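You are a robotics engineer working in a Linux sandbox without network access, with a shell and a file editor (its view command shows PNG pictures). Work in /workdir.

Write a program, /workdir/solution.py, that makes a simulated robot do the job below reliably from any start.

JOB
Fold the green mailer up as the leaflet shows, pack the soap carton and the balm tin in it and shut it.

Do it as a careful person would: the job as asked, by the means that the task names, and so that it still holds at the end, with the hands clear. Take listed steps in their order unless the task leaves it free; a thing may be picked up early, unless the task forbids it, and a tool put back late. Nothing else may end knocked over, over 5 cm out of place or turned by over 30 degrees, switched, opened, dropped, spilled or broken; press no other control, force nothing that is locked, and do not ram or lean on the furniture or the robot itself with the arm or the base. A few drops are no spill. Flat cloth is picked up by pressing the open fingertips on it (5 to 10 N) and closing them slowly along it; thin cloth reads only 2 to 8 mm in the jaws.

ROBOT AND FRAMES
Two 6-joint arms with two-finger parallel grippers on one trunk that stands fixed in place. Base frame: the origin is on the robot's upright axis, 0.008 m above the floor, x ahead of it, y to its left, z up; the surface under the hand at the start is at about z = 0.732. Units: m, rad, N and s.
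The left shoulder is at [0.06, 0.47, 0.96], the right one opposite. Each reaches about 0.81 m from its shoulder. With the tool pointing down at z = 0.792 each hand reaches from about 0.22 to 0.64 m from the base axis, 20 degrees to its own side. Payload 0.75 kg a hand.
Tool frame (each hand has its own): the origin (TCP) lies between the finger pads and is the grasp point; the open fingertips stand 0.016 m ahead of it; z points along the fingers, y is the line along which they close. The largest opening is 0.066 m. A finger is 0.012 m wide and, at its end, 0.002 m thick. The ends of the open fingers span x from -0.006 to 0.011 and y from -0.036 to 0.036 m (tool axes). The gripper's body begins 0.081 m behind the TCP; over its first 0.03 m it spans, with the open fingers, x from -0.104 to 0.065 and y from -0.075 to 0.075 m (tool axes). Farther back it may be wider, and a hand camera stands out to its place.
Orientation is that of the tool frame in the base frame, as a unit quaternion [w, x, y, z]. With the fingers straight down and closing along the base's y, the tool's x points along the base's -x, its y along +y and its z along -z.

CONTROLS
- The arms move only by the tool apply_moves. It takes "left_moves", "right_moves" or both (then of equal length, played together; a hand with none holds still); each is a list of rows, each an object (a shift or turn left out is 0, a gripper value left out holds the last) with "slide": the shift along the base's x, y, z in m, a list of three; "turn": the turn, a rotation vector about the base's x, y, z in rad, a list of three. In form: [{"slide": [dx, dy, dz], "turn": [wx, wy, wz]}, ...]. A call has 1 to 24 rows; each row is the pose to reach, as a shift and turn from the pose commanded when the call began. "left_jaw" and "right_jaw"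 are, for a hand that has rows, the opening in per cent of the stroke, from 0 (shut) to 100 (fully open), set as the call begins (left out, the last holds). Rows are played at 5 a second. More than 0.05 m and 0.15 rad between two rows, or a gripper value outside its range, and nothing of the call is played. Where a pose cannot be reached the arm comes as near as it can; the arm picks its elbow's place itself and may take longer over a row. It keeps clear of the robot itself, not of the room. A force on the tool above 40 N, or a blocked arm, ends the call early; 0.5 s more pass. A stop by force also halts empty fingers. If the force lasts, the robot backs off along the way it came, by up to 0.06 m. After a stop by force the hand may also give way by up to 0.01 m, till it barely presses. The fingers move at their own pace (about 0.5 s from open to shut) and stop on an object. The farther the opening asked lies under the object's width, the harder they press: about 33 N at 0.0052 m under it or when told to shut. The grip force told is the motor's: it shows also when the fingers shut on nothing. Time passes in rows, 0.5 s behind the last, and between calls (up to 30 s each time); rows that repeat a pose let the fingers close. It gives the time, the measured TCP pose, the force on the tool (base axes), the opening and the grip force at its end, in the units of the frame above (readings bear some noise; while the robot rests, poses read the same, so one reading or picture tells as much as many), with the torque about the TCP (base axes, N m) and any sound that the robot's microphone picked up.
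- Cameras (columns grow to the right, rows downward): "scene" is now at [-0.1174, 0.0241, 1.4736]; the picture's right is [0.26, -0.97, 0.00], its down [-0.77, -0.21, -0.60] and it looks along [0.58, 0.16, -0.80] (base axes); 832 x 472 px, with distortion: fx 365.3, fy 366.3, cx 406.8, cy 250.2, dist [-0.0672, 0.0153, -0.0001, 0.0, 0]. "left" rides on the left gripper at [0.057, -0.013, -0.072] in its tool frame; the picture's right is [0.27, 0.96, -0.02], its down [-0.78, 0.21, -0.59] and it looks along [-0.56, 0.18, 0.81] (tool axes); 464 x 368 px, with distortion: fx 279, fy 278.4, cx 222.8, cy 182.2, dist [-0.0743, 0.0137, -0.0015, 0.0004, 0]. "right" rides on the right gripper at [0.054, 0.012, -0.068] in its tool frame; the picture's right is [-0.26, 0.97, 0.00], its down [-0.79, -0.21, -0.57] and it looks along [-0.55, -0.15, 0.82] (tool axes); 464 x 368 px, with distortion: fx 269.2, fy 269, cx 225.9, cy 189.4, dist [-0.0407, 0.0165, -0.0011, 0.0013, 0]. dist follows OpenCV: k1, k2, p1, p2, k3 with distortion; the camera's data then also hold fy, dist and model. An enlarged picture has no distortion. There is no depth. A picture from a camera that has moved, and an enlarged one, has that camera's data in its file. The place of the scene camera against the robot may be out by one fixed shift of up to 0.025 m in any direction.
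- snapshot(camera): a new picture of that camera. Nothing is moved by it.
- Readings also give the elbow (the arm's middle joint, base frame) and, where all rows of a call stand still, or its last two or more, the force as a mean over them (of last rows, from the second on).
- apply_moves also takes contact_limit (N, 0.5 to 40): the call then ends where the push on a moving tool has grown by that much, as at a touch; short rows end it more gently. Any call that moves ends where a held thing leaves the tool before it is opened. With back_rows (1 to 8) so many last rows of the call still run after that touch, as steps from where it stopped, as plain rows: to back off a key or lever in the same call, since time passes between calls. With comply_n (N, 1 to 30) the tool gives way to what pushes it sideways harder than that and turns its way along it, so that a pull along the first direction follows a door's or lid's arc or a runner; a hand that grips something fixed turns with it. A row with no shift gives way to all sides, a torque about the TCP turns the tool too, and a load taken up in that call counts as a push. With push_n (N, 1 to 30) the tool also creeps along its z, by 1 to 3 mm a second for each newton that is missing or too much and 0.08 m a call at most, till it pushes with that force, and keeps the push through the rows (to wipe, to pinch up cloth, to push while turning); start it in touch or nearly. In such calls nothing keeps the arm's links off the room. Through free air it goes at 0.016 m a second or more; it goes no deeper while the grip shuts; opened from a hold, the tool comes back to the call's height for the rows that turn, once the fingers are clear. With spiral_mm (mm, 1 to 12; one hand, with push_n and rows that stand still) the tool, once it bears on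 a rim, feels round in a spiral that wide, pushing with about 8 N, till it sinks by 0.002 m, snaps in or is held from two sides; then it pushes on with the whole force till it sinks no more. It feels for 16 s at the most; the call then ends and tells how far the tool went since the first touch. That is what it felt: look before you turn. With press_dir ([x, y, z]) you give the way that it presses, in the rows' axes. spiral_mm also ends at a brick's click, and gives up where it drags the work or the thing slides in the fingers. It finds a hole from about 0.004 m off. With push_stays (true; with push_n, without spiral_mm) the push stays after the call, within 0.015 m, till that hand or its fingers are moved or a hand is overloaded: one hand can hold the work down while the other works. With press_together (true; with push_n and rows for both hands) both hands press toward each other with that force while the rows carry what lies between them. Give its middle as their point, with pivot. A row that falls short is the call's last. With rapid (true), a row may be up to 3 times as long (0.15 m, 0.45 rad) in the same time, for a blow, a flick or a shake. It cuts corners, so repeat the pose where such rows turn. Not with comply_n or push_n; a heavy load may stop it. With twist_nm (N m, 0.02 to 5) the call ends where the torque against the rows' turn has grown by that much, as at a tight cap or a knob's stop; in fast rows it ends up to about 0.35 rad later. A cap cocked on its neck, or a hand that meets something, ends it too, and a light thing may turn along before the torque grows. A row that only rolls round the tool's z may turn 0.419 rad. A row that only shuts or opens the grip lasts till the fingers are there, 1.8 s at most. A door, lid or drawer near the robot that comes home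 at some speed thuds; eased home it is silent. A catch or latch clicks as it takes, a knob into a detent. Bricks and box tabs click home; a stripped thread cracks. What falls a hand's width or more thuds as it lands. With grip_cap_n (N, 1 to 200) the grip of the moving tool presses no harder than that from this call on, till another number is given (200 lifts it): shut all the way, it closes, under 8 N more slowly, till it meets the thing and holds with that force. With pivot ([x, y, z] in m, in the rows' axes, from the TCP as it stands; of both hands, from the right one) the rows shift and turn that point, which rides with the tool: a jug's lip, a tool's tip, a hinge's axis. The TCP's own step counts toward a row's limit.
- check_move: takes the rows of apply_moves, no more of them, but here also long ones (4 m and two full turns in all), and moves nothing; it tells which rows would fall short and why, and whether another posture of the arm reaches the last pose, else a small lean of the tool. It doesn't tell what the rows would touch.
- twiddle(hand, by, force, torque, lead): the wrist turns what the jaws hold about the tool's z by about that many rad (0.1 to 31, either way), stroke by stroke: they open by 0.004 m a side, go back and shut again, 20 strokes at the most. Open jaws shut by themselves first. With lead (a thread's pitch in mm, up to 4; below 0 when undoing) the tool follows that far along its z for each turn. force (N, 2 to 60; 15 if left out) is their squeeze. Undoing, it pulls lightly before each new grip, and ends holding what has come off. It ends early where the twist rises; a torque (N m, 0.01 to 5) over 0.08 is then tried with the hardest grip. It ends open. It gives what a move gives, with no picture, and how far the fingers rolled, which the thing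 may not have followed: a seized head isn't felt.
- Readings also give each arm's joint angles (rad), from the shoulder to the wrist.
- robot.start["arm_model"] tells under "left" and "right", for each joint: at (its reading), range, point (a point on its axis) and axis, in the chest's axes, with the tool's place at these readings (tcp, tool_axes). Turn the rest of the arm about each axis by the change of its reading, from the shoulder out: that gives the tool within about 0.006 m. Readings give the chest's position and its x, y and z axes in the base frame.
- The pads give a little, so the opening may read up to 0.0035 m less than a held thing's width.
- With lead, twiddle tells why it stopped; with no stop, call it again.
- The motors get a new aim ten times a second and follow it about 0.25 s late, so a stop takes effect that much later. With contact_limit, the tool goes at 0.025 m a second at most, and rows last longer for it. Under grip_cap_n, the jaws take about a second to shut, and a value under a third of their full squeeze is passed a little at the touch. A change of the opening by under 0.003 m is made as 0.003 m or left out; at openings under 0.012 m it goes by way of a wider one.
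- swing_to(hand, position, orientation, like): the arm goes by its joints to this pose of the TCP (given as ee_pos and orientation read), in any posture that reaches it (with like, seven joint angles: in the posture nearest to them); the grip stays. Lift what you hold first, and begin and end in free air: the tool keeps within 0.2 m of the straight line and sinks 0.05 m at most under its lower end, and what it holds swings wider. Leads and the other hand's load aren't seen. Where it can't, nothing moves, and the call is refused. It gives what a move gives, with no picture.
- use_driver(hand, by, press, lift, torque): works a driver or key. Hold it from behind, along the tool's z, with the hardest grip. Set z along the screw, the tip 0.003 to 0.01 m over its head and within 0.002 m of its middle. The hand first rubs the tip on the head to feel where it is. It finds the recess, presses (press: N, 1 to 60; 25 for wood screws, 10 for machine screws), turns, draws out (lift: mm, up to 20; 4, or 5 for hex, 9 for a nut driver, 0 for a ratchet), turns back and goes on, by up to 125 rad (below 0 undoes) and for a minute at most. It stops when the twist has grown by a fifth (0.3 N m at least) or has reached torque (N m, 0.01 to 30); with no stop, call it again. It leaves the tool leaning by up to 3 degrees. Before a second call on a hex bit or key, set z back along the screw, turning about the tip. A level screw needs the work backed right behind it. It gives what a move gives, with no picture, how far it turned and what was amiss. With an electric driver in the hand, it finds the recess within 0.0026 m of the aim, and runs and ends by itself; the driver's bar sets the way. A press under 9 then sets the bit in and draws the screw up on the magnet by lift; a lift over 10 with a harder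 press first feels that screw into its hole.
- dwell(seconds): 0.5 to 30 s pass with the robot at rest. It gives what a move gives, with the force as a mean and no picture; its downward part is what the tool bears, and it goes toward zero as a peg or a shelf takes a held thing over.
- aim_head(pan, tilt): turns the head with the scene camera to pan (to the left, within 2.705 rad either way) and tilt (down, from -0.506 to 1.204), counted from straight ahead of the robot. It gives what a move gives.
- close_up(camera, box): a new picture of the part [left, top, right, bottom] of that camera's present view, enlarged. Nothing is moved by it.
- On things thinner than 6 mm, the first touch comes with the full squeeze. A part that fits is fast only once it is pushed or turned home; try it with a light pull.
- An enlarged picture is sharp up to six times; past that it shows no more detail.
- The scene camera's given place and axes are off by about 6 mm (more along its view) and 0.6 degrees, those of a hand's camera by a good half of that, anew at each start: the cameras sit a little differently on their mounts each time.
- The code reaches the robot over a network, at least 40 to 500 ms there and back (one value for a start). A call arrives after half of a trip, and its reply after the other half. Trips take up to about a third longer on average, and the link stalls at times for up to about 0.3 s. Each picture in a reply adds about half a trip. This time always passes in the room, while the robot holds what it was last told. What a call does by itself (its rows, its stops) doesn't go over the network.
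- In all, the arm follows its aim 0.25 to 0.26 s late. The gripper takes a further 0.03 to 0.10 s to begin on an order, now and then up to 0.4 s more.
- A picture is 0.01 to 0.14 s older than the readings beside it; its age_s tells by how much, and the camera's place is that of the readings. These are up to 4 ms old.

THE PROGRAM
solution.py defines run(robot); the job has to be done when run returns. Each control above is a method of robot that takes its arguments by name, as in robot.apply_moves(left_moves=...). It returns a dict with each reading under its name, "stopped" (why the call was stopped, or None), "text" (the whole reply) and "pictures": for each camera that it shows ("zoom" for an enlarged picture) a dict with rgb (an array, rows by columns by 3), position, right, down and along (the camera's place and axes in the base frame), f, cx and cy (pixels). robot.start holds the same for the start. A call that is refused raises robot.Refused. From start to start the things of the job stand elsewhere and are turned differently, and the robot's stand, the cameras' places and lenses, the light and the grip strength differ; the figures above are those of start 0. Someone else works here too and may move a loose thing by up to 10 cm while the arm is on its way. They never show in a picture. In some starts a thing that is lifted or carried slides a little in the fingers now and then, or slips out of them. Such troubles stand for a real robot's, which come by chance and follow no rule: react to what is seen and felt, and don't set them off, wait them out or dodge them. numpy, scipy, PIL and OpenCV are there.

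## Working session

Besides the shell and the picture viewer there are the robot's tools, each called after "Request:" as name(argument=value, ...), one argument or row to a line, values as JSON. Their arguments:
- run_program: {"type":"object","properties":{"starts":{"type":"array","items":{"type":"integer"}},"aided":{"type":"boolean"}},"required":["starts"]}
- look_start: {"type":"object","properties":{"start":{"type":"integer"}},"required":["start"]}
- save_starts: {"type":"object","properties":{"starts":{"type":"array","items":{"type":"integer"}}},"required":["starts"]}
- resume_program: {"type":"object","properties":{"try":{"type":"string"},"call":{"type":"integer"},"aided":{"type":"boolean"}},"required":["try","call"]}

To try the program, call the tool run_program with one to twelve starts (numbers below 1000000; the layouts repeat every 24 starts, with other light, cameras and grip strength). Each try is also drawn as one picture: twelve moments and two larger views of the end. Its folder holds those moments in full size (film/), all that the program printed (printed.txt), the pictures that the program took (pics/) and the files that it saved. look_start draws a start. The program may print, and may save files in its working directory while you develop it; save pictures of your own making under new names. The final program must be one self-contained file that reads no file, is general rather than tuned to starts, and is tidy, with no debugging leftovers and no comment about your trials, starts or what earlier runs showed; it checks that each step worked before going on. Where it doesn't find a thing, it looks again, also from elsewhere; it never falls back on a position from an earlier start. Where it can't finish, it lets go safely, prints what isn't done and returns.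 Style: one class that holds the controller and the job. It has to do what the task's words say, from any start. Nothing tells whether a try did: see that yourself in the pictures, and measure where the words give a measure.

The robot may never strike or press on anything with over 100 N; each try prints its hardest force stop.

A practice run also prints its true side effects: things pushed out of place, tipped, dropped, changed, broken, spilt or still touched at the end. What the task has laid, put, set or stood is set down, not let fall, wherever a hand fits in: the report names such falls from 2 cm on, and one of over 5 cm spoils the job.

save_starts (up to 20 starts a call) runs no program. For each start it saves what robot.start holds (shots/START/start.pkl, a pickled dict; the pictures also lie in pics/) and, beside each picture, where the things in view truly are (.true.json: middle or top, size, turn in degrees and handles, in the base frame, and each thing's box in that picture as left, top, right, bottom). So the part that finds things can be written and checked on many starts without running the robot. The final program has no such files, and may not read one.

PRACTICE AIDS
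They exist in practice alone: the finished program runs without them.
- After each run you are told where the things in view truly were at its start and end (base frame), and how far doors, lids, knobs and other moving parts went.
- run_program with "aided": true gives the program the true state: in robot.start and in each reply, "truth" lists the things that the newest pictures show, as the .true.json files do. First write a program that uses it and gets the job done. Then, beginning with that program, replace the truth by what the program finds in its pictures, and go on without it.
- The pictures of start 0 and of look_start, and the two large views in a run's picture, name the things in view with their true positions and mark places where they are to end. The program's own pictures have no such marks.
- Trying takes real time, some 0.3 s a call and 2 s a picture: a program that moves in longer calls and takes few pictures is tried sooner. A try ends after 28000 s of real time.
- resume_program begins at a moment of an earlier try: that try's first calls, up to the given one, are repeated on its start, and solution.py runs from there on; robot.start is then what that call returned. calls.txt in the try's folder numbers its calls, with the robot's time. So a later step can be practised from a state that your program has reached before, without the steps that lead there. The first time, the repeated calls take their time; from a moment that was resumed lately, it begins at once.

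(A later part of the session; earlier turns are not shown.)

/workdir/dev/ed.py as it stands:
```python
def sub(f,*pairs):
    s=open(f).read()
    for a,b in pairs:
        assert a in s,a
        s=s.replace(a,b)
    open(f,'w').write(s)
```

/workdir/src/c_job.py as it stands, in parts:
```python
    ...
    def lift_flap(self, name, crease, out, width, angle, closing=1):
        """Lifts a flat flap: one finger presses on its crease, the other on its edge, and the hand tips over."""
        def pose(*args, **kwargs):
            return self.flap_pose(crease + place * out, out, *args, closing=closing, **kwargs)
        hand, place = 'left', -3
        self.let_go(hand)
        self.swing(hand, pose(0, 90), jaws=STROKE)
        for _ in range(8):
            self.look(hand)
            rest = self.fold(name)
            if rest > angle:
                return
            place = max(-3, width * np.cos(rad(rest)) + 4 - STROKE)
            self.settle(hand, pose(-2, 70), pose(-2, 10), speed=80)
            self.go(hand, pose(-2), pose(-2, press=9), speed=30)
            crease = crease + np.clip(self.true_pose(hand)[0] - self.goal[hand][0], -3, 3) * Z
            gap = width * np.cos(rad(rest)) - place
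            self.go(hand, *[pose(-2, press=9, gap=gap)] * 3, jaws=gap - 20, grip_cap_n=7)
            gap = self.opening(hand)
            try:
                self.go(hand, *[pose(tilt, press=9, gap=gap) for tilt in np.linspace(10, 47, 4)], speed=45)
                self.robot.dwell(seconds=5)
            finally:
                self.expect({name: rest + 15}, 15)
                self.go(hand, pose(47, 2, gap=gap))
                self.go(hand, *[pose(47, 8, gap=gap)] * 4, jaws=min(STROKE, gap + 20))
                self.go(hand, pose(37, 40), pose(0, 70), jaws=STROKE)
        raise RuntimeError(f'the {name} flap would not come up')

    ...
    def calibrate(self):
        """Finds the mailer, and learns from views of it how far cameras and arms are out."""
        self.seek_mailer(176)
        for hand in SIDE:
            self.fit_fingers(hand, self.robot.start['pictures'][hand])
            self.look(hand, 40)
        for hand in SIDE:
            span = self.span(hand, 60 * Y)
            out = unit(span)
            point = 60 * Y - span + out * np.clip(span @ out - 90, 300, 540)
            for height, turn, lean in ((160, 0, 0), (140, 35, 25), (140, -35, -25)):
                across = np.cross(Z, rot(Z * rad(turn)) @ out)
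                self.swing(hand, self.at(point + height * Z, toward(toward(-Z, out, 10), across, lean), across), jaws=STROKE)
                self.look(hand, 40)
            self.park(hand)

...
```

```bash
cd /workdir; python3 - <<'E'
import sys,re; sys.path.insert(0,'dev')
from ed import sub
sub('src/c_job.py',("jaws=gap - 20, grip_cap_n=7","jaws=max(gap - 20, .56 * width), grip_cap_n=7"),("300, 540)","300, 525)"))
E
./mk a1; ./dr 3 2>&1 | tail -2; rm -rf runs/0[0-6]*/pics runs/0[0-6]*/film; du -sh runs
```

```text
 399 call left {'tuck/hull0': '1/19:0'} [-23.  -4. 128. -28.  49.  86.]
calls 401
2.8G	runs
```

Request:
run_program(
  starts=[36,49,50,51,53,57],
  aided=true,
)

```text
start 36: the program ran to its end; ended at 1191 s after 524 calls; force stops 0; side effects: none; picture: runs/097_start36/film.png
truly, at the start (base frame, m): green mailer middle [0.358, 0.235, 0.736], turned -101.0 degrees; soap carton middle [0.508, -0.197, 0.752], turned 97.0 degrees; green mailer inside top [0.362, 0.234, 0.738], turned -101.0 degrees; balm tin middle [0.427, -0.168, 0.751], turned 14.0 degrees; green mailer back wall middle [0.445, 0.218, 0.736], turned to -0.0 degrees (shut 90.0, open 0.0); green mailer left outer wall middle [0.383, 0.357, 0.736], turned to -0.0 degrees (shut 90.0, open 0.0); green mailer front wall middle [0.272, 0.252, 0.736], turned to 0.0 degrees (shut 90.0, open 0.0); green mailer left back ear middle [0.466, 0.331, 0.736], turned to 0.0 degrees (shut 90.0, open 0.0); green mailer left wall top middle [0.39, 0.392, 0.736], turned to 0.0 degrees (shut 90.0, open 0.0); green mailer left front ear middle [0.296, 0.365, 0.736], turned to -0.0 degrees (shut 90.0, open 0.0); green mailer right inner wall middle [0.32, 0.045, 0.736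], turned to 0.0 degrees (shut 90.0, open 0.0); green mailer left inner wall middle [0.396, 0.425, 0.736], turned to 0.0 degrees (shut 90.0, open 0.0); green mailer right outer wall middle [0.334, 0.112, 0.736], turned to -0.0 degrees (shut 90.0, open 0.0); green mailer lid middle [0.529, 0.201, 0.736], turned to -0.0 degrees (shut 90.0, open 0.0); green mailer right back ear middle [0.421, 0.105, 0.736], turned to 0.0 degrees (shut 90.0, open 0.0); green mailer left lid wing middle [0.55, 0.304, 0.736], turned to 0.0 degrees (shut 90.0, open 0.0)
truly, at the end (base frame, m): green mailer middle [0.322, 0.112, 0.736], turned -92.0 degrees; soap carton middle [0.324, 0.144, 0.747], turned -3.0 degrees; green mailer inside top [0.326, 0.112, 0.738], turned -92.0 degrees; balm tin middle [0.323, 0.08, 0.746], turned -104.0 degrees; order board middle [0.471, -0.178, 0.738], turned 60.0 degrees; green mailer right wall top middle [0.318, 0.022, 0.8], turned to 79.9 degrees (shut 90.0, open 0.0); green mailer left wall top middle [0.326, 0.202, 0.8], turned to 81.8 degrees (shut 90.0, open 0.0); green mailer right outer wall middle [0.318, 0.018, 0.768], turned to 89.6 degrees (shut 90.0, open 0.0); green mailer left outer wall middle [0.326, 0.205, 0.768], turned to 89.6 degrees (shut 90.0, open 0.0); green mailer right inner wall middle [0.318, 0.025, 0.769], turned to 99.4 degrees (shut 90.0, open 0.0); green mailer right lid wing middle [0.319, 0.03, 0.774], turned to 89.4 degrees (shut 90.0, open 0.0); green mailer right front ear middle [0.286, 0.023, 0.767], turned to 89.5 degrees (shut 90.0, open 0.0); green mailer left inner wall middle [0.325, 0.198, 0.769], turned to 97.5 degrees (shut 90.0, open 0.0); green mailer left lid wing middle [0.326, 0.194, 0.774],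 turned to 89.8 degrees (shut 90.0, open 0.0); green mailer lid middle [0.322, 0.112, 0.797], turned to 91.2 degrees (shut 90.0, open 0.0); green mailer back wall middle [0.378, 0.11, 0.768], turned to 91.2 degrees (shut 90.0, open 0.0)
truly, parts that move: green mailer back wall turns from 90 (shut) to 0 (open) degrees: -0 at the start, -0.1 to 135.7 on the way, 91.2 at the end; green mailer left outer wall turns from 90 (shut) to 0 (open) degrees: -0 at the start, -0 to 90.4 on the way, 89.6 at the end; green mailer front wall turns from 90 (shut) to 0 (open) degrees: 0 at the start, 0 to 139.6 on the way, 89.2 at the end; green mailer left back ear turns from 90 (shut) to 0 (open) degrees: 0 at the start, -1.7 to 144.9 on the way, 89.5 at the end; green mailer left wall top turns from 90 (shut) to 0 (open) degrees: 0 at the start, -0.1 to 99.2 on the way, 81.8 at the end; green mailer left front ear turns from 90 (shut) to 0 (open) degrees: -0 at the start, -6.7 to 165 on the way, 89.5 at the end; green mailer right inner wall turns from 90 (shut) to 0 (open) degrees: 0 at the start, 0 to 108.1 on the way, 99.4 at the end; green mailer left inner wall turns from 90 (shut) to 0 (open) degrees: 0 at the start, 0 to 108.2 on the way, 97.5 at the end

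start 49: the program ran to its end; ended at 1156 s after 512 calls; force stops 1, the hardest at 40 N; side effects: none; picture: runs/097_start49/film.png
truly, at the start (base frame, m): green mailer middle [0.377, 0.041, 0.738], turned -134.0 degrees; soap carton middle [0.357, -0.359, 0.754], turned -40.0 degrees; green mailer inside top [0.38, 0.038, 0.74], turned -134.0 degrees; balm tin middle [0.383, -0.293, 0.753], turned 168.0 degrees; order board middle [0.377, -0.323, 0.741], turned -40.0 degrees; green mailer right lid wing middle [0.43, -0.156, 0.738], turned to 0.0 degrees (shut 90.0, open 0.0); green mailer right front ear middle [0.235, 0.019, 0.738], turned to -0.0 degrees (shut 90.0, open 0.0); green mailer front wall middle [0.314, 0.102, 0.738], turned to 0.0 degrees (shut 90.0, open 0.0); green mailer right outer wall middle [0.29, -0.049, 0.738], turned to -0.0 degrees (shut 90.0, open 0.0); green mailer right back ear middle [0.36, -0.102, 0.738], turned to 0.0 degrees (shut 90.0, open 0.0); green mailer right wall top middle [0.266, -0.074, 0.738], turned to 0.0 degrees (shut 90.0, open 0.0); green mailer right inner wall middle [0.242, -0.099, 0.738], turned to 0.0 degrees (shut 90.0, open 0.0); green mailer back wall middle [0.441, -0.021, 0.738], turned to -0.0 degrees (shut 90.0, open 0.0); green mailer left front ear middle [0.395, 0.184, 0.738], turned to -0.0 degrees (shut 90.0, open 0.0); green mailer left outer wall middle [0.464, 0.131, 0.738], turned to -0.0 degrees (shut 90.0, open 0.0); green mailer tuck flap middle [0.562, -0.138, 0.738], turned to -0.0 degrees (shut 90.0, open 0.0)
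truly, at the end (base frame, m): green mailer middle [0.327, 0.105, 0.738], turned -90.0 degrees; soap carton middle [0.326, 0.135, 0.75], turned 179.0 degrees; green mailer inside top [0.331, 0.105, 0.74], turned -90.0 degrees; balm tin middle [0.327, 0.073, 0.749], turned 47.0 degrees; order board middle [0.375, -0.324, 0.741], turned -40.0 degrees; green mailer right wall top middle [0.327, 0.014, 0.802], turned to 80.4 degrees (shut 90.0, open 0.0); green mailer left wall top middle [0.328, 0.195, 0.802], turned to 86.7 degrees (shut 90.0, open 0.0); green mailer right outer wall middle [0.327, 0.011, 0.77], turned to 89.6 degrees (shut 90.0, open 0.0); green mailer right inner wall middle [0.327, 0.018, 0.772], turned to 98.9 degrees (shut 90.0, open 0.0); green mailer right front ear middle [0.295, 0.015, 0.769], turned to 89.5 degrees (shut 90.0, open 0.0); green mailer right lid wing middle [0.328, 0.022, 0.776], turned to 89.1 degrees (shut 90.0, open 0.0); green mailer left outer wall middle [0.328, 0.198, 0.77], turned to 89.6 degrees (shut 90.0, open 0.0); green mailer left inner wall middle [0.328, 0.191, 0.771], turned to 92.6 degrees (shut 90.0, open 0.0); green mailer left lid wing middle [0.329, 0.187, 0.776], turned to 89.1 degrees (shut 90.0, open 0.0); green mailer lid middle [0.328, 0.105, 0.799], turned to 91.2 degrees (shut 90.0, open 0.0); green mailer back wall middle [0.383, 0.104, 0.77], turned to 91.2 degrees (shut 90.0, open 0.0)
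truly, parts that move: green mailer right lid wing turns from 90 (shut) to 0 (open) degrees: 0 at the start, -24.6 to 149.6 on the way, 89.1 at the end; green mailer right front ear turns from 90 (shut) to 0 (open) degrees: -0 at the start, -6.7 to 151.4 on the way, 89.5 at the end; green mailer front wall turns from 90 (shut) to 0 (open) degrees: 0 at the start, 0 to 139.5 on the way, 89.2 at the end; green mailer right outer wall turns from 90 (shut) to 0 (open) degrees: -0 at the start, -1.3 to 90.4 on the way, 89.6 at the end; green mailer right back ear turns from 90 (shut) to 0 (open) degrees: 0 at the start, -3.1 to 148.4 on the way, 89.5 at the end; green mailer right wall top turns from 90 (shut) to 0 (open) degrees: 0 at the start, 0 to 91.7 on the way, 80.4 at the end; green mailer right inner wall turns from 90 (shut) to 0 (open) degrees: 0 at the start, 0 to 103.4 on the way, 98.9 at the end; green mailer back wall turns from 90 (shut) to 0 (open) degrees: -0 at the start, -0.1 to 136 on the way, 91.2 at the end

start 50: the program ran to its end; ended at 1035 s after 442 calls; force stops 0; side effects: none; picture: runs/097_start50/film.png
truly, at the start (base frame, m): green mailer middle [0.323, 0.132, 0.732], turned -61.0 degrees; soap carton middle [0.271, -0.159, 0.749], turned -120.0 degrees; green mailer inside top [0.327, 0.134, 0.734], turned -61.0 degrees; balm tin middle [0.385, -0.197, 0.748], turned 52.0 degrees; order board middle [0.317, -0.177, 0.735], turned -123.0 degrees; green mailer right front ear middle [0.303, -0.01, 0.732], turned to -0.0 degrees (shut 90.0, open 0.0); green mailer right inner wall middle [0.417, -0.038, 0.732], turned to 0.0 degrees (shut 90.0, open 0.0); green mailer right wall top middle [0.4, -0.008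, 0.732], turned to 0.0 degrees (shut 90.0, open 0.0); green mailer right outer wall middle [0.383, 0.022, 0.732], turned to -0.0 degrees (shut 90.0, open 0.0); green mailer front wall middle [0.246, 0.09, 0.732], turned to 0.0 degrees (shut 90.0, open 0.0); green mailer back wall middle [0.401, 0.174, 0.732], turned to -0.0 degrees (shut 90.0, open 0.0); green mailer right back ear middle [0.455, 0.073, 0.732], turned to 0.0 degrees (shut 90.0, open 0.0); green mailer left outer wall middle [0.263, 0.242, 0.732], turned to -0.0 degrees (shut 90.0, open 0.0); green mailer left front ear middle [0.192, 0.191, 0.732], turned to -0.0 degrees (shut 90.0, open 0.0); green mailer left back ear middle [0.344, 0.275, 0.732], turned to 0.0 degrees (shut 90.0, open 0.0); green mailer left wall top middle [0.247, 0.272, 0.732], turned to 0.0 degrees (shut 90.0, open 0.0)
truly, at the end (base frame, m): green mailer middle [0.336, 0.112, 0.732], turned -94.0 degrees; soap carton middle [0.339, 0.146, 0.744], turned -4.0 degrees; green mailer inside top [0.34, 0.112, 0.734], turned -94.0 degrees; balm tin middle [0.332, 0.079, 0.743], turned -71.0 degrees; order board middle [0.322, -0.175, 0.735], turned -121.0 degrees; green mailer right wall top middle [0.329, 0.022, 0.796], turned to 80.0 degrees (shut 90.0, open 0.0); green mailer left wall top middle [0.342, 0.202, 0.796], turned to 83.0 degrees (shut 90.0, open 0.0); green mailer right outer wall middle [0.329, 0.019, 0.764], turned to 89.6 degrees (shut 90.0, open 0.0); green mailer right inner wall middle [0.329, 0.026, 0.766], turned to 99.2 degrees (shut 90.0, open 0.0); green mailer right lid wing middle [0.33, 0.03, 0.77], turned to 89.4 degrees (shut 90.0, open 0.0); green mailer right front ear middle [0.297, 0.024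, 0.763], turned to 89.5 degrees (shut 90.0, open 0.0); green mailer left outer wall middle [0.343, 0.205, 0.764], turned to 89.6 degrees (shut 90.0, open 0.0); green mailer left inner wall middle [0.342, 0.198, 0.765], turned to 96.3 degrees (shut 90.0, open 0.0); green mailer left lid wing middle [0.343, 0.194, 0.77], turned to 89.1 degrees (shut 90.0, open 0.0); green mailer lid middle [0.336, 0.112, 0.793], turned to 91.1 degrees (shut 90.0, open 0.0); green mailer back wall middle [0.391, 0.108, 0.764], turned to 91.2 degrees (shut 90.0, open 0.0)
truly, parts that move: green mailer right front ear turns from 90 (shut) to 0 (open) degrees: -0 at the start, -7.6 to 149.3 on the way, 89.5 at the end; green mailer right inner wall turns from 90 (shut) to 0 (open) degrees: 0 at the start, 0 to 110 on the way, 99.2 at the end; green mailer right wall top turns from 90 (shut) to 0 (open) degrees: 0 at the start, 0 to 92.8 on the way, 80 at the end; green mailer right outer wall turns from 90 (shut) to 0 (open) degrees: -0 at the start, -0.2 to 90.4 on the way, 89.6 at the end; green mailer front wall turns from 90 (shut) to 0 (open) degrees: 0 at the start, 0 to 140.1 on the way, 89.2 at the end; green mailer back wall turns from 90 (shut) to 0 (open) degrees: -0 at the start, -0 to 135.8 on the way, 91.2 at the end; green mailer right back ear turns from 90 (shut) to 0 (open) degrees: 0 at the start, -3.4 to 149.4 on the way, 89.5 at the end; green mailer left outer wall turns from 90 (shut) to 0 (open) degrees: -0 at the start, -0 to 90.4 on the way, 89.6 at the end

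start 51: the program ran to its end; ended at 1052 s after 457 calls; force stops 0; side effects: none; picture: runs/097_start51/film.png
truly, at the start (base frame, m): green mailer middle [0.297, 0.154, 0.738], turned -77.0 degrees; soap carton middle [0.519, -0.045, 0.753], turned -124.0 degrees; green mailer inside top [0.301, 0.155, 0.739], turned -77.0 degrees; balm tin middle [0.6, -0.1, 0.753], turned -105.0 degrees; green mailer left back ear middle [0.355, 0.286, 0.738], turned to 0.0 degrees (shut 90.0, open 0.0); green mailer back wall middle [0.383, 0.175, 0.738], turned to -0.0 degrees (shut 90.0, open 0.0); green mailer left outer wall middle [0.268, 0.276, 0.738], turned to -0.0 degrees (shut 90.0, open 0.0); green mailer left lid wing middle [0.443, 0.298, 0.738], turned to 0.0 degrees (shut 90.0, open 0.0); green mailer lid middle [0.467, 0.195, 0.738], turned to -0.0 degrees (shut 90.0, open 0.0); green mailer left wall top middle [0.26, 0.31, 0.738], turned to 0.0 degrees (shut 90.0, open 0.0); green mailer left inner wall middle [0.252, 0.343, 0.738], turned to 0.0 degrees (shut 90.0, open 0.0); green mailer right back ear middle [0.408, 0.063, 0.738], turned to 0.0 degrees (shut 90.0, open 0.0); green mailer front wall middle [0.212, 0.134, 0.738], turned to 0.0 degrees (shut 90.0, open 0.0); green mailer tuck flap middle [0.548, 0.214, 0.738], turned to -0.0 degrees (shut 90.0, open 0.0); green mailer right lid wing middle [0.492, 0.093, 0.738], turned to 0.0 degrees (shut 90.0, open 0.0); green mailer right outer wall middle [0.327, 0.033, 0.738], turned to -0.0 degrees (shut 90.0, open 0.0)
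truly, at the end (base frame, m): green mailer middle [0.328, 0.095, 0.738], turned -90.0 degrees; soap carton middle [0.33, 0.131, 0.749], turned 176.0 degrees; green mailer inside top [0.332, 0.095, 0.739], turned -90.0 degrees; balm tin middle [0.338, 0.062, 0.749], turned -118.0 degrees; green mailer right wall top middle [0.328, 0.004, 0.802], turned to 79.9 degrees (shut 90.0, open 0.0); green mailer left wall top middle [0.329, 0.185, 0.801], turned to 83.3 degrees (shut 90.0, open 0.0); green mailer right outer wall middle [0.328, 0.001, 0.77], turned to 89.6 degrees (shut 90.0, open 0.0); green mailer right inner wall middle [0.328, 0.008, 0.771], turned to 99.4 degrees (shut 90.0, open 0.0); green mailer right front ear middle [0.296, 0.005, 0.769], turned to 89.5 degrees (shut 90.0, open 0.0); green mailer right lid wing middle [0.329, 0.012, 0.775], turned to 89.4 degrees (shut 90.0, open 0.0); mailer leaflet middle [0.642, 0.393, 0.869], turned -61.0 degrees; green mailer left outer wall middle [0.329, 0.188, 0.77], turned to 89.6 degrees (shut 90.0, open 0.0); green mailer left inner wall middle [0.329, 0.181, 0.771], turned to 96.0 degrees (shut 90.0, open 0.0); green mailer left lid wing middle [0.33, 0.176, 0.775], turned to 90.8 degrees (shut 90.0, open 0.0); order board middle [0.55, -0.053, 0.74], turned -123.0 degrees; green mailer lid middle [0.329, 0.095, 0.799], turned to 91.2 degrees (shut 90.0, open 0.0)
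truly, parts that move: green mailer left back ear turns from 90 (shut) to 0 (open) degrees: 0 at the start, -2 to 141.9 on the way, 89.5 at the end; green mailer back wall turns from 90 (shut) to 0 (open) degrees: -0 at the start, -0 to 135.9 on the way, 91.2 at the end; green mailer left outer wall turns from 90 (shut) to 0 (open) degrees: -0 at the start, -0 to 90.4 on the way, 89.6 at the end; green mailer left lid wing turns from 90 (shut) to 0 (open) degrees: 0 at the start, 0 to 153 on the way, 90.8 at the end; green mailer lid turns from 90 (shut) to 0 (open) degrees: -0 at the start, -46.6 to 91.2 on the way, 91.2 at the end; green mailer left wall top turns from 90 (shut) to 0 (open) degrees: 0 at the start, -0.1 to 99.2 on the way, 83.3 at the end; green mailer left inner wall turns from 90 (shut) to 0 (open) degrees: 0 at the start, -0.1 to 109.2 on the way, 96 at the end; green mailer right back ear turns from 90 (shut) to 0 (open) degrees: 0 at the start, -3.1 to 150.9 on the way, 89.5 at the end

start 53: the program ran to its end; ended at 1142 s after 471 calls; force stops 0; side effects: none; picture: runs/097_start53/film.png
truly, at the start (base frame, m): green mailer middle [0.331, -0.007, 0.732], turned -118.0 degrees; soap carton middle [0.214, -0.327, 0.748], turned -6.0 degrees; green mailer inside top [0.335, -0.009, 0.733], turned -118.0 degrees; balm tin middle [0.306, -0.348, 0.748], turned 36.0 degrees; green mailer back wall middle [0.409, -0.049, 0.732], turned to -0.0 degrees (shut 90.0, open 0.0); green mailer front wall middle [0.254, 0.034, 0.732], turned to 0.0 degrees (shut 90.0, open 0.0); green mailer left outer wall middle [0.39, 0.103, 0.732], turned to -0.0 degrees (shut 90.0, open 0.0); order board middle [0.271, -0.326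, 0.734], turned -105.0 degrees; green mailer left back ear middle [0.462, 0.053, 0.732], turned to 0.0 degrees (shut 90.0, open 0.0); green mailer left front ear middle [0.309, 0.135, 0.732], turned to -0.0 degrees (shut 90.0, open 0.0); green mailer left wall top middle [0.406, 0.134, 0.732], turned to 0.0 degrees (shut 90.0, open 0.0); green mailer right outer wall middle [0.272, -0.118, 0.732], turned to -0.0 degrees (shut 90.0, open 0.0); green mailer right back ear middle [0.354, -0.15, 0.732], turned to 0.0 degrees (shut 90.0, open 0.0); green mailer lid middle [0.485, -0.089, 0.732], turned to -0.0 degrees (shut 90.0, open 0.0); green mailer left inner wall middle [0.422, 0.164, 0.732], turned to 0.0 degrees (shut 90.0, open 0.0); green mailer right wall top middle [0.256, -0.149, 0.732], turned to 0.0 degrees (shut 90.0, open 0.0)
truly, at the end (base frame, m): green mailer middle [0.31, 0.105, 0.732], turned -93.0 degrees; soap carton middle [0.312, 0.139, 0.743], turned 175.0 degrees; green mailer inside top [0.314, 0.105, 0.733], turned -93.0 degrees; balm tin middle [0.314, 0.071, 0.743], turned -121.0 degrees; order board middle [0.271, -0.326, 0.734], turned -105.0 degrees; green mailer right wall top middle [0.305, 0.015, 0.796], turned to 79.3 degrees (shut 90.0, open 0.0); green mailer left wall top middle [0.316, 0.195, 0.795], turned to 83.3 degrees (shut 90.0, open 0.0); green mailer right outer wall middle [0.304, 0.012, 0.764], turned to 89.7 degrees (shut 90.0, open 0.0); green mailer right inner wall middle [0.305, 0.019, 0.765], turned to 99.9 degrees (shut 90.0, open 0.0); green mailer right lid wing middle [0.306, 0.023, 0.769], turned to 89.7 degrees (shut 90.0, open 0.0); green mailer left outer wall middle [0.316, 0.198, 0.764], turned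 to 89.6 degrees (shut 90.0, open 0.0); green mailer right front ear middle [0.273, 0.017, 0.763], turned to 89.5 degrees (shut 90.0, open 0.0); green mailer left inner wall middle [0.315, 0.191, 0.765], turned to 96.0 degrees (shut 90.0, open 0.0); green mailer left lid wing middle [0.316, 0.187, 0.77], turned to 89.1 degrees (shut 90.0, open 0.0); green mailer lid middle [0.31, 0.105, 0.793], turned to 91.1 degrees (shut 90.0, open 0.0); green mailer back wall middle [0.366, 0.102, 0.764], turned to 91.2 degrees (shut 90.0, open 0.0)
truly, parts that move: green mailer back wall turns from 90 (shut) to 0 (open) degrees: -0 at the start, -0 to 135.9 on the way, 91.2 at the end; green mailer front wall turns from 90 (shut) to 0 (open) degrees: 0 at the start, 0 to 138.8 on the way, 89.2 at the end; green mailer left outer wall turns from 90 (shut) to 0 (open) degrees: -0 at the start, -0 to 90.4 on the way, 89.6 at the end; green mailer left back ear turns from 90 (shut) to 0 (open) degrees: 0 at the start, -2.1 to 140.5 on the way, 89.5 at the end; green mailer left front ear turns from 90 (shut) to 0 (open) degrees: -0 at the start, -5.8 to 164.9 on the way, 89.5 at the end; green mailer left wall top turns from 90 (shut) to 0 (open) degrees: 0 at the start, 0 to 99.1 on the way, 83.3 at the end; green mailer right outer wall turns from 90 (shut) to 0 (open) degrees: -0 at the start, -0.5 to 90.4 on the way, 89.7 at the end; green mailer right back ear turns from 90 (shut) to 0 (open) degrees: 0 at the start, -3.7 to 148.9 on the way, 89.5 at the end

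start 57: the program ran to its end; ended at 1052 s after 441 calls; force stops 0; side effects: none; picture: runs/097_start57/film.png
truly, at the start (base frame, m): green mailer middle [0.271, 0.209, 0.743], turned -75.0 degrees; soap carton middle [0.464, -0.076, 0.76], turned -17.0 degrees; green mailer inside top [0.275, 0.21, 0.744], turned -75.0 degrees; balm tin middle [0.374, -0.089, 0.759], turned 91.0 degrees; green mailer right inner wall middle [0.322, 0.022, 0.743], turned to 0.0 degrees (shut 90.0, open 0.0); green mailer right wall top middle [0.313, 0.055, 0.743], turned to 0.0 degrees (shut 90.0, open 0.0); green mailer right outer wall middle [0.304, 0.088, 0.743], turned to -0.0 degrees (shut 90.0, open 0.0); green mailer right front ear middle [0.218, 0.075, 0.743], turned to -0.0 degrees (shut 90.0, open 0.0); order board middle [0.442, -0.082, 0.745], turned 90.0 degrees; green mailer back wall middle [0.356, 0.232, 0.743], turned to -0.0 degrees (shut 90.0, open 0.0); green mailer right back ear middle [0.385, 0.121, 0.743], turned to 0.0 degrees (shut 90.0, open 0.0); green mailer lid middle [0.439, 0.255, 0.743], turned to -0.0 degrees (shut 90.0, open 0.0); green mailer left back ear middle [0.324, 0.343, 0.743], turned to 0.0 degrees (shut 90.0, open 0.0); green mailer left outer wall middle [0.238, 0.33, 0.743], turned to -0.0 degrees (shut 90.0, open 0.0); green mailer left lid wing middle [0.412, 0.357, 0.743], turned to 0.0 degrees (shut 90.0, open 0.0); green mailer right lid wing middle [0.467, 0.154, 0.743], turned to 0.0 degrees (shut 90.0, open 0.0)
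truly, at the end (base frame, m): green mailer middle [0.347, 0.106, 0.743], turned -90.0 degrees; soap carton middle [0.349, 0.14, 0.755], turned -1.0 degrees; green mailer inside top [0.351, 0.106, 0.744], turned -90.0 degrees; balm tin middle [0.349, 0.074, 0.754], turned -26.0 degrees; order board middle [0.442, -0.082, 0.745], turned 90.0 degrees; green mailer right wall top middle [0.348, 0.016, 0.806], turned to 79.9 degrees (shut 90.0, open 0.0); green mailer left wall top middle [0.347, 0.196, 0.806], turned to 81.3 degrees (shut 90.0, open 0.0); green mailer right outer wall middle [0.348, 0.013, 0.775], turned to 89.6 degrees (shut 90.0, open 0.0); green mailer right front ear middle [0.316, 0.016, 0.773], turned to 89.5 degrees (shut 90.0, open 0.0); green mailer right inner wall middle [0.348, 0.02, 0.776], turned to 99.4 degrees (shut 90.0, open 0.0); green mailer left outer wall middle [0.347, 0.2, 0.775], turned to 89.6 degrees (shut 90.0, open 0.0); green mailer right lid wing middle [0.349, 0.024, 0.78], turned to 89.1 degrees (shut 90.0, open 0.0); green mailer left inner wall middle [0.347, 0.193, 0.776], turned to 98.0 degrees (shut 90.0, open 0.0); green mailer left lid wing middle [0.348, 0.188, 0.78], turned to 90.2 degrees (shut 90.0, open 0.0); green mailer lid middle [0.348, 0.106, 0.803], turned to 91.2 degrees (shut 90.0, open 0.0); green mailer front wall middle [0.291, 0.106, 0.774], turned to 89.2 degrees (shut 90.0, open 0.0)
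truly, parts that move: green mailer right inner wall turns from 90 (shut) to 0 (open) degrees: 0 at the start, 0 to 110.2 on the way, 99.4 at the end; green mailer right wall top turns from 90 (shut) to 0 (open) degrees: 0 at the start, 0 to 91.7 on the way, 79.9 at the end; green mailer right outer wall turns from 90 (shut) to 0 (open) degrees: -0 at the start, -0.4 to 90.4 on the way, 89.6 at the end; green mailer right front ear turns from 90 (shut) to 0 (open) degrees: -0 at the start, -6.8 to 144.5 on the way, 89.5 at the end; green mailer back wall turns from 90 (shut) to 0 (open) degrees: -0 at the start, -0 to 135.9 on the way, 91.2 at the end; green mailer right back ear turns from 90 (shut) to 0 (open) degrees: 0 at the start, -3.9 to 148 on the way, 89.5 at the end; green mailer lid turns from 90 (shut) to 0 (open) degrees: -0 at the start, -46 to 91.2 on the way, 91.2 at the end; green mailer left back ear turns from 90 (shut) to 0 (open) degrees: 0 at the start, -1.4 to 146.5 on the way, 89.5 at the end
```

```bash
cd /workdir; ./rs "" 12
```

```text
## runs/097_start36 524 ===== shut
126  ! Trouble: the tuck flap would not come up
337 lock_side !heard: click, click
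372 lock_side !heard: click, click
524  ! The mailer is folded, packed and shut.
## runs/097_start49 512 ===== shut
249 hand !NOFIT 41/80 [0. 0. 0.]
281 lock_side !heard: click, click
313 #stop apply_moves stopped in row 6 (left hand): the force on the tool passed its limit at 40 N (the readings are from after the stop); the command
315  ! Trouble: stopped in row 6 (left hand): the force on the tool passed its limit at 40 N (the readings are from after the stop); the commanded pos
512  ! The mailer is folded, packed and shut.
## runs/097_start50 442 ===== shut
260 lock_side !heard: click, click
288  !heard in swing_to ['heard: click, click']
442  ! The mailer is folded, packed and shut.
## runs/097_start51 457 ===== shut
8 hand !NOFIT 0/0 [0. 0. 0.]
271 lock_side !heard: click, click
306 lock_side !heard: click, click
376 hand !NOFIT 29/64 [0. 0. 0.]
457  ! The mailer is folded, packed and shut.
## runs/097_start53 471 ===== shut
9  !tight swing lq2 -0.1
275 lock_side !heard: click, click
304 lock_side !heard: click, click
304 lock_side !heard: click, click
390 hand !NOFIT 48/91 [0. 0. 0.]
471  ! The mailer is folded, packed and shut.
## runs/097_start57 441 ===== shut
260 lock_side !heard: click, click
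291 lock_side !heard: click, click
441  ! The mailer is folded, packed and shut.
```

```bash
cd /workdir; ./lg 097_36 28 160 125 | grep -v handfit | awk 'NR<45 || NR>88'; ./lg 097_49 305 335 170
```

```text
29 swing r 488,66,234 e-1,-1,5 F-8,8,3 w66.0 g0 M358,235,-101,t0 
29 ===== calibrate
30 swing l -96,59,70 e-2,0,-3 F-3,-11,3 w11.6 g0 M358,235,-101,t0 
31 drag l -94,59,14 e1,0,1 F1,3,5 w11.6 g0 M358,235,-101,t0 
32 drag l -95,56,4 e-1,-2,1 F-1,-2,22 w11.6 g0 M358,235,-101,t0 
33 drag l -100,-40,3 e-1,3,0 F2,9,-2 w11.6 g0 M309,244,-93,t0 
34 withdraw l -99,-41,62 e0,2,-1 F0,-1,-8 w11.6 g0 M309,243,-93,t0 
35 swing l -236,-84,231 e0,0,2 F0,0,-8 w11.6 g0 M309,243,-93,t0 
36 fit 220/221 311,242,735,-93 off -2,1,-0,0 t0 
37 fit 219/228 311,242,735,-93 off -2,1,-0,0 t0 
38 swing l -95,65,71 e-1,1,-2 F-4,-10,3 w11.6 g0 M309,243,-93,t0 
39 drag l -94,64,14 e0,0,1 F1,2,4 w11.6 g0 M309,243,-93,t0 
40 drag l -95,60,3 e-1,-4,0 F-1,0,21 w11.6 g0 M309,243,-93,t0 
41 drag l -99,29,3 e0,1,0 F2,11,-1 w11.9 g0 M293,244,-89,t0 
42 withdraw l -97,27,62 e1,-1,-1 F1,0,-8 w11.6 g0 M293,244,-89,t0 
43 swing l -239,2,231 e0,0,2 F0,0,-7 w11.6 g0 M293,244,-89,t0 
44 fit 215/215 295,243,735,-89 off -2,1,-0,0 t0 
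45 fit 210/218 295,242,735,-89 off -2,2,-0,0 t0 
45 ===== fetch
46 swing l 1,257,94 e1,-3,1 F-9,-17,1 w66.0 g0 M293,244,-89,t0 
47 fit 211/218 295,242,735,-89 off -2,2,-0,0 t0 
49 lift_flap l 0,261,11 e0,1,-1 F2,3,4 w66.0 g0 M293,244,-89,t0 
50 lift_flap l -1,259,2 e-1,-1,0 F1,4,16 w66.0 g0 M293,244,-89,t0 
51 lift_flap l -1,257,2 e-1,0,0 F2,6,8 w61.1 g6 M293,244,-89,t0 
52 lift_flap l -1,246,20 e-1,-2,-6 F2,3,7 w38.0 g0 M297,243,-89,t0 
54 lift_flap l 1,249,26 e1,2,-1 F-2,-1,-7 w38.6 g0 M297,243,-89,t0 
55 lift_flap l 2,252,35 e2,5,1 F8,10,-11 w65.7 g0 M297,243,-89,t0 
56 lift_flap l -2,260,73 e-2,1,-1 F-8,-16,1 w65.7 g0 M297,243,-89,t0 
57 fit 214/223 298,240,735,-89 off -1,3,-0,-0 t0 
59 lift_flap l -1,259,11 e-1,0,-1 F1,3,4 w65.7 g0 M297,243,-89,t0 
60 lift_flap l -1,258,2 e-1,-2,0 F-6,-15,16 w66.0 g1 M297,243,-89,t0 
61 lift_flap l -1,257,2 e-1,0,0 F4,11,7 w62.0 g6 M298,243,-89,t0 
62 lift_flap l -2,247,20 e-2,-1,-6 F1,2,6 w38.6 g0 M303,242,-88,t0 
64 lift_flap l 1,250,27 e1,3,-1 F-2,-1,-8 w38.9 g0 M303,242,-88,t0 
65 lift_flap l 1,251,33 e1,3,-1 F4,5,-10 w66.0 g0 M303,242,-88,t0 
66 lift_flap l -1,259,73 e-1,0,0 F-8,-17,2 w66.0 g0 M303,242,-88,t0 
67 fit 216/223 305,239,735,-89 off -2,3,-0,1 t0 
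69 lift_flap l 1,260,13 e1,0,1 F1,3,5 w66.0 g0 M303,242,-88,t0 
70 lift_flap l 0,260,2 e0,0,0 F5,12,18 w66.0 g0 M303,242,-88,t0 
71 lift_flap l 0,257,2 e0,0,0 F-4,-9,6 w59.7 g6 M303,242,-88,t0 
72 lift_flap l -1,246,20 e-1,-1,-5 F1,0,9 w39.6 g0 M307,241,-88,t0 
74 lift_flap l 1,248,23 e1,2,-4 F0,0,-8 w40.6 g0 M307,241,-88,t0 
75 lift_flap l 0,252,32 e0,5,-1 F7,8,-10 w66.0 g0 M307,241,-88,t0 
76 lift_flap l -1,260,72 e-1,0,-1 F-8,-17,1 w66.0 g0 M307,241,-88,t0 
130 withdraw l -1,260,124 e-1,0,-5 F1,1,-7 w65.3 g0 M306,241,-88,t0 tuck=46
131 swing l -242,29,232 e1,2,2 F1,9,3 w65.3 g0 M306,241,-88,t0 tuck=46
132 swing r 498,-3,229 e1,0,-1 F-1,0,5 w66.0 g0 M306,241,-88,t0 tuck=46
133 fit 217/226 307,238,735,-88 off -1,3,-0,0 t0 tuck=45
134 swing l 0,258,91 e0,-1,-2 F-10,-20,0 w65.3 g0 M306,241,-88,t0 tuck=46
135 fit 217/226 307,238,735,-88 off -1,3,-0,0 t0 tuck=44
137 seize_flap l 0,259,12 e0,0,-1 F2,2,4 w65.3 g0 M306,241,-88,t0 tuck=46
138 seize_flap l -1,260,3 e-1,0,0 F-5,-11,18 w65.3 g0 M306,241,-88,t0 tuck=46
139 seize_flap l -1,255,3 e-1,1,0 F7,16,7 w55.4 g0 M306,241,-88,t0 tuck=46
140 seize_flap l -1,249,3 e-1,2,0 F4,10,9 w42.6 g1 M307,241,-88,t0 tuck=46
141 seize_flap l -1,245,3 e-1,2,0 F8,16,6 w32.3 g1 M307,241,-88,t0 tuck=54
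142 seize_flap l -1,240,3 e-1,3,0 F6,14,8 w22.8 g2 M307,241,-88,t0 tuck=65
143 seize_flap l -1,235,3 e-1,2,0 F7,15,8 w12.2 g2 M307,241,-88,t0 tuck=76
144 seize_flap l -2,230,3 e-2,4,0 F3,8,7 w2.3 g9 M306,241,-88,t0 tuck=88
145 jaws l -2,229,3 e-2,3,0 F7,14,7 w2.3 g22 M305,240,-88,t0 tuck=88
146 carry l 2,230,3 e2,4,0 F9,16,-3 w2.0 g21 M289,240,-84,t0 tuck=88
147 fit 191/197 290,238,735,-85 off -1,2,-0,1 t0 tuck=87
149 swing r 138,-4,100 e0,1,0 F10,-7,4 w0.0 g15 M289,241,-84,t0 tuck=88
150 brace r 109,-3,19 e1,2,1 F10,-6,6 w0.0 g15 M289,241,-84,t0 tuck=88
151 brace r 106,-5,8 e-2,0,5 F1,0,18 w0.0 g15 M289,241,-84,t0 tuck=88
153 lift_back l -2,158,144 e-2,3,2 F-7,-10,0 w2.0 g21 M288,240,-84,t0 b=52 lid=3 tuck=39
154 withdraw r 161,-6,55 e1,-1,-5 F-11,8,-10 w0.0 g15 M288,240,-84,t0 b=52 lid=3 tuck=39
155 carry l 0,156,142 e0,0,-1 F-7,-19,-2 w2.0 g21 M388,239,-95,t0 b=51 tuck=40
156 jaws l 0,156,142 e0,1,-1 F2,7,1 w50.5 g0 M388,239,-95,t0 b=51 tuck=22
157 withdraw l -2,151,219 e-2,2,-8 F0,-1,-6 w50.5 g0 M388,239,-95,t0 b=51 tuck=22
158 fit 248/252 390,236,735,-96 off -2,3,-0,1 t0 b=48 tuck=19
158 ===== lift_back
159 swing r 173,-2,100 e1,-2,-6 F-2,2,-8 w0.0 g14 M388,239,-95,t0 b=51 tuck=22
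160 brace r 148,1,22 e-2,1,4 F12,-7,5 w0.0 g14 M388,239,-95,t0 b=51 tuck=22
305 roll_side l -83,-1,17 e7,-1,3 F-1,-3,3 w27.9 g1 M387,113,-97,t0 LbE=89 LfE=89 Li=63 Lo=89 Lt=98 b=88 f=88
306 roll_side l -87,1,17 e3,1,3 F-1,-1,7 w16.4 g7 M388,113,-97,t0 LbE=89 LfE=90 Li=97 Lo=89 Lt=74 b=88 f=88
306 ===== pinch_left
307 lock_side l -87,-1,27 e3,-1,-1 F8,9,-13 w15.7 g4 M387,114,-97,t3 LbE=90 LfE=90 Li=99 Lo=89 Lt=73 b=88 f=88
308 jaws l -88,-2,27 e2,-2,-1 F6,6,-9 w15.0 g7 M387,114,-96,t3 LbE=90 LfE=90 Li=100 Lo=89 Lt=73 b=88 f=88
309 lock_side l -89,-3,6 e1,-3,-4 F2,0,13 w15.0 g6 M386,114,-96,t0 LbE=90 LfE=90 Li=104 Lo=90 Lt=71 b=88 f=88
310 relax l -89,-2,7 e0,2,1 F-4,-4,-5 w14.7 g6 M387,114,-97,t0 LbE=90 LfE=90 Li=104 Lo=90 Lt=71 b=88 f=88
311 lock_side l -89,3,30 e1,3,2 F1,1,-8 w14.7 g0 M387,114,-97,t0 LbE=90 LfE=90 Li=102 Lo=90 Lt=72 b=88 f=88
312 jaws l -91,4,30 e-1,4,2 F3,3,-1 w9.4 g12 M388,114,-97,t0 LbE=90 LfE=90 Li=110 Lo=90 Lt=69 b=88
313 #stop apply_moves stopped in row 6 (left hand): the force on the tool passed its limit at 40 N (the readings are from after the stop); the commanded pose is now the m
315 lock_side l -92,2,19 e0,0,0 F-4,-3,0 w8.7 g12 M388,115,-97,t1 LbE=90 LfE=90 Li=98 Lo=90 Lt=83 b=89 f=89
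315 ! Trouble: stopped in row 6 (left hand): the force on the tool passed its limit at 40 N (the readings are from after the stop); the commanded pose is now the measured
316 relax l -92,2,19 e0,0,0 F-5,-5,0 w8.7 g13 M388,115,-97,t1 LbE=90 LfE=90 Li=98 Lo=90 Lt=83 b=89 f=89
317 relax r 89,10,5 e0,0,0 F6,-1,-2 w9.1 g6 M388,115,-97,t1 LbE=90 LfE=90 Li=98 Lo=90 Lt=83 b=89 f=89
318 jaws l -92,3,19 e0,1,1 F0,-1,-2 w29.6 g0 M387,115,-97,t0 LbE=90 LfE=90 Li=97 Lo=90 Lt=83 b=89 f=89
319 withdraw l -91,-37,128 e1,1,2 F0,1,-8 w29.6 g0 M387,115,-97,t0 LfE=90 Li=97 Lo=90 Lt=83 b=89 f=89
320 jaws r 89,10,5 e0,-1,0 F4,-1,-3 w30.0 g0 M387,115,-97,t0 LfE=90 Li=97 Lo=90 Lt=83 b=89 f=89
321 withdraw r 89,-30,106 e0,-2,-7 F-7,1,-6 w30.0 g0 M387,115,-97,t0 LfE=90 Li=97 Lo=90 Lt=83 f=89
322 swing l -355,-105,231 e1,-1,2 F0,7,-1 w29.6 g0 M387,115,-97,t0 Li=97 Lt=83 b=89 f=89 lid=-22 tuck=21
323 swing r 377,-15,228 e-1,1,-1 F-9,9,0 w30.0 g0 M387,115,-97,t0 LfE=90 Li=97 Lo=90 Lt=83
324 fit 209/250 387,116,736,-97 off -0,-1,1,0 t0 lid=-23 tuck=22 LfE=99(#90) LbE=86 Lo=87 Lt=43(#83) Li=66(#97)
325 swing l -353,-107,227 e1,0,-1 F2,-2,3 w29.6 g0 M387,115,-97,t0 LfE=90 Li=97 Lo=90 Lt=83
326 swing r 90,-34,115 e0,-2,0 F18,-4,1 w40.0 g0 M387,115,-97,t0 Li=97 Lt=83 b=89 f=89 lid=-22 tuck=21
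327 fit 143/159 386,116,736,-97 off 1,-1,1,0 t0 lid=-23 tuck=22 LfE=99 LbE=86 Lo=87 Lt=40(#83) Li=67(#97)
328 handfit 43/45 [-0.8  0.2 -0.2]
329 take r 91,-18,83 e1,1,1 F-5,0,5 w40.0 g0 M387,115,-97,t0 Li=97 Lt=83 b=89 f=89 lid=-22 tuck=21
330 take r 90,-1,36 e0,-1,0 F18,-6,4 w40.0 g0 M387,115,-97,t0 LfE=90 Li=97 Lt=83 b=89 f=89 lid=-22
331 jaws r 90,-1,36 e0,-1,0 F9,-3,4 w8.5 g32 M388,115,-97,t0 LfE=90 Li=97 Lt=83 b=89 f=89 lid=-22
332 fit 158/166 387,117,736,-97 off 1,-2,1,0 t0 lid=-23 tuck=22 LfE=98(#90) LbE=86 Lo=87 Lt=39(#83) Li=69(#97)
333 carry r 91,-2,36 e0,-1,0 F21,-5,3 w8.5 g33 M395,114,-99,t0 LfE=90 Li=97 Lt=83 b=89 f=89 lid=-22
334 swing l -236,0,83 e-1,0,-2 F3,-9,4 w0.0 g26 M395,114,-100,t0 Lo=90 Lt=83 b=89 f=89 lid=-22
335 fit 153/161 395,115,736,-100 off 0,-1,1,-0 t0 lid=-23 tuck=22 LfE=98 LbE=86 Lo=87 Lt=38(#83) Li=69
```

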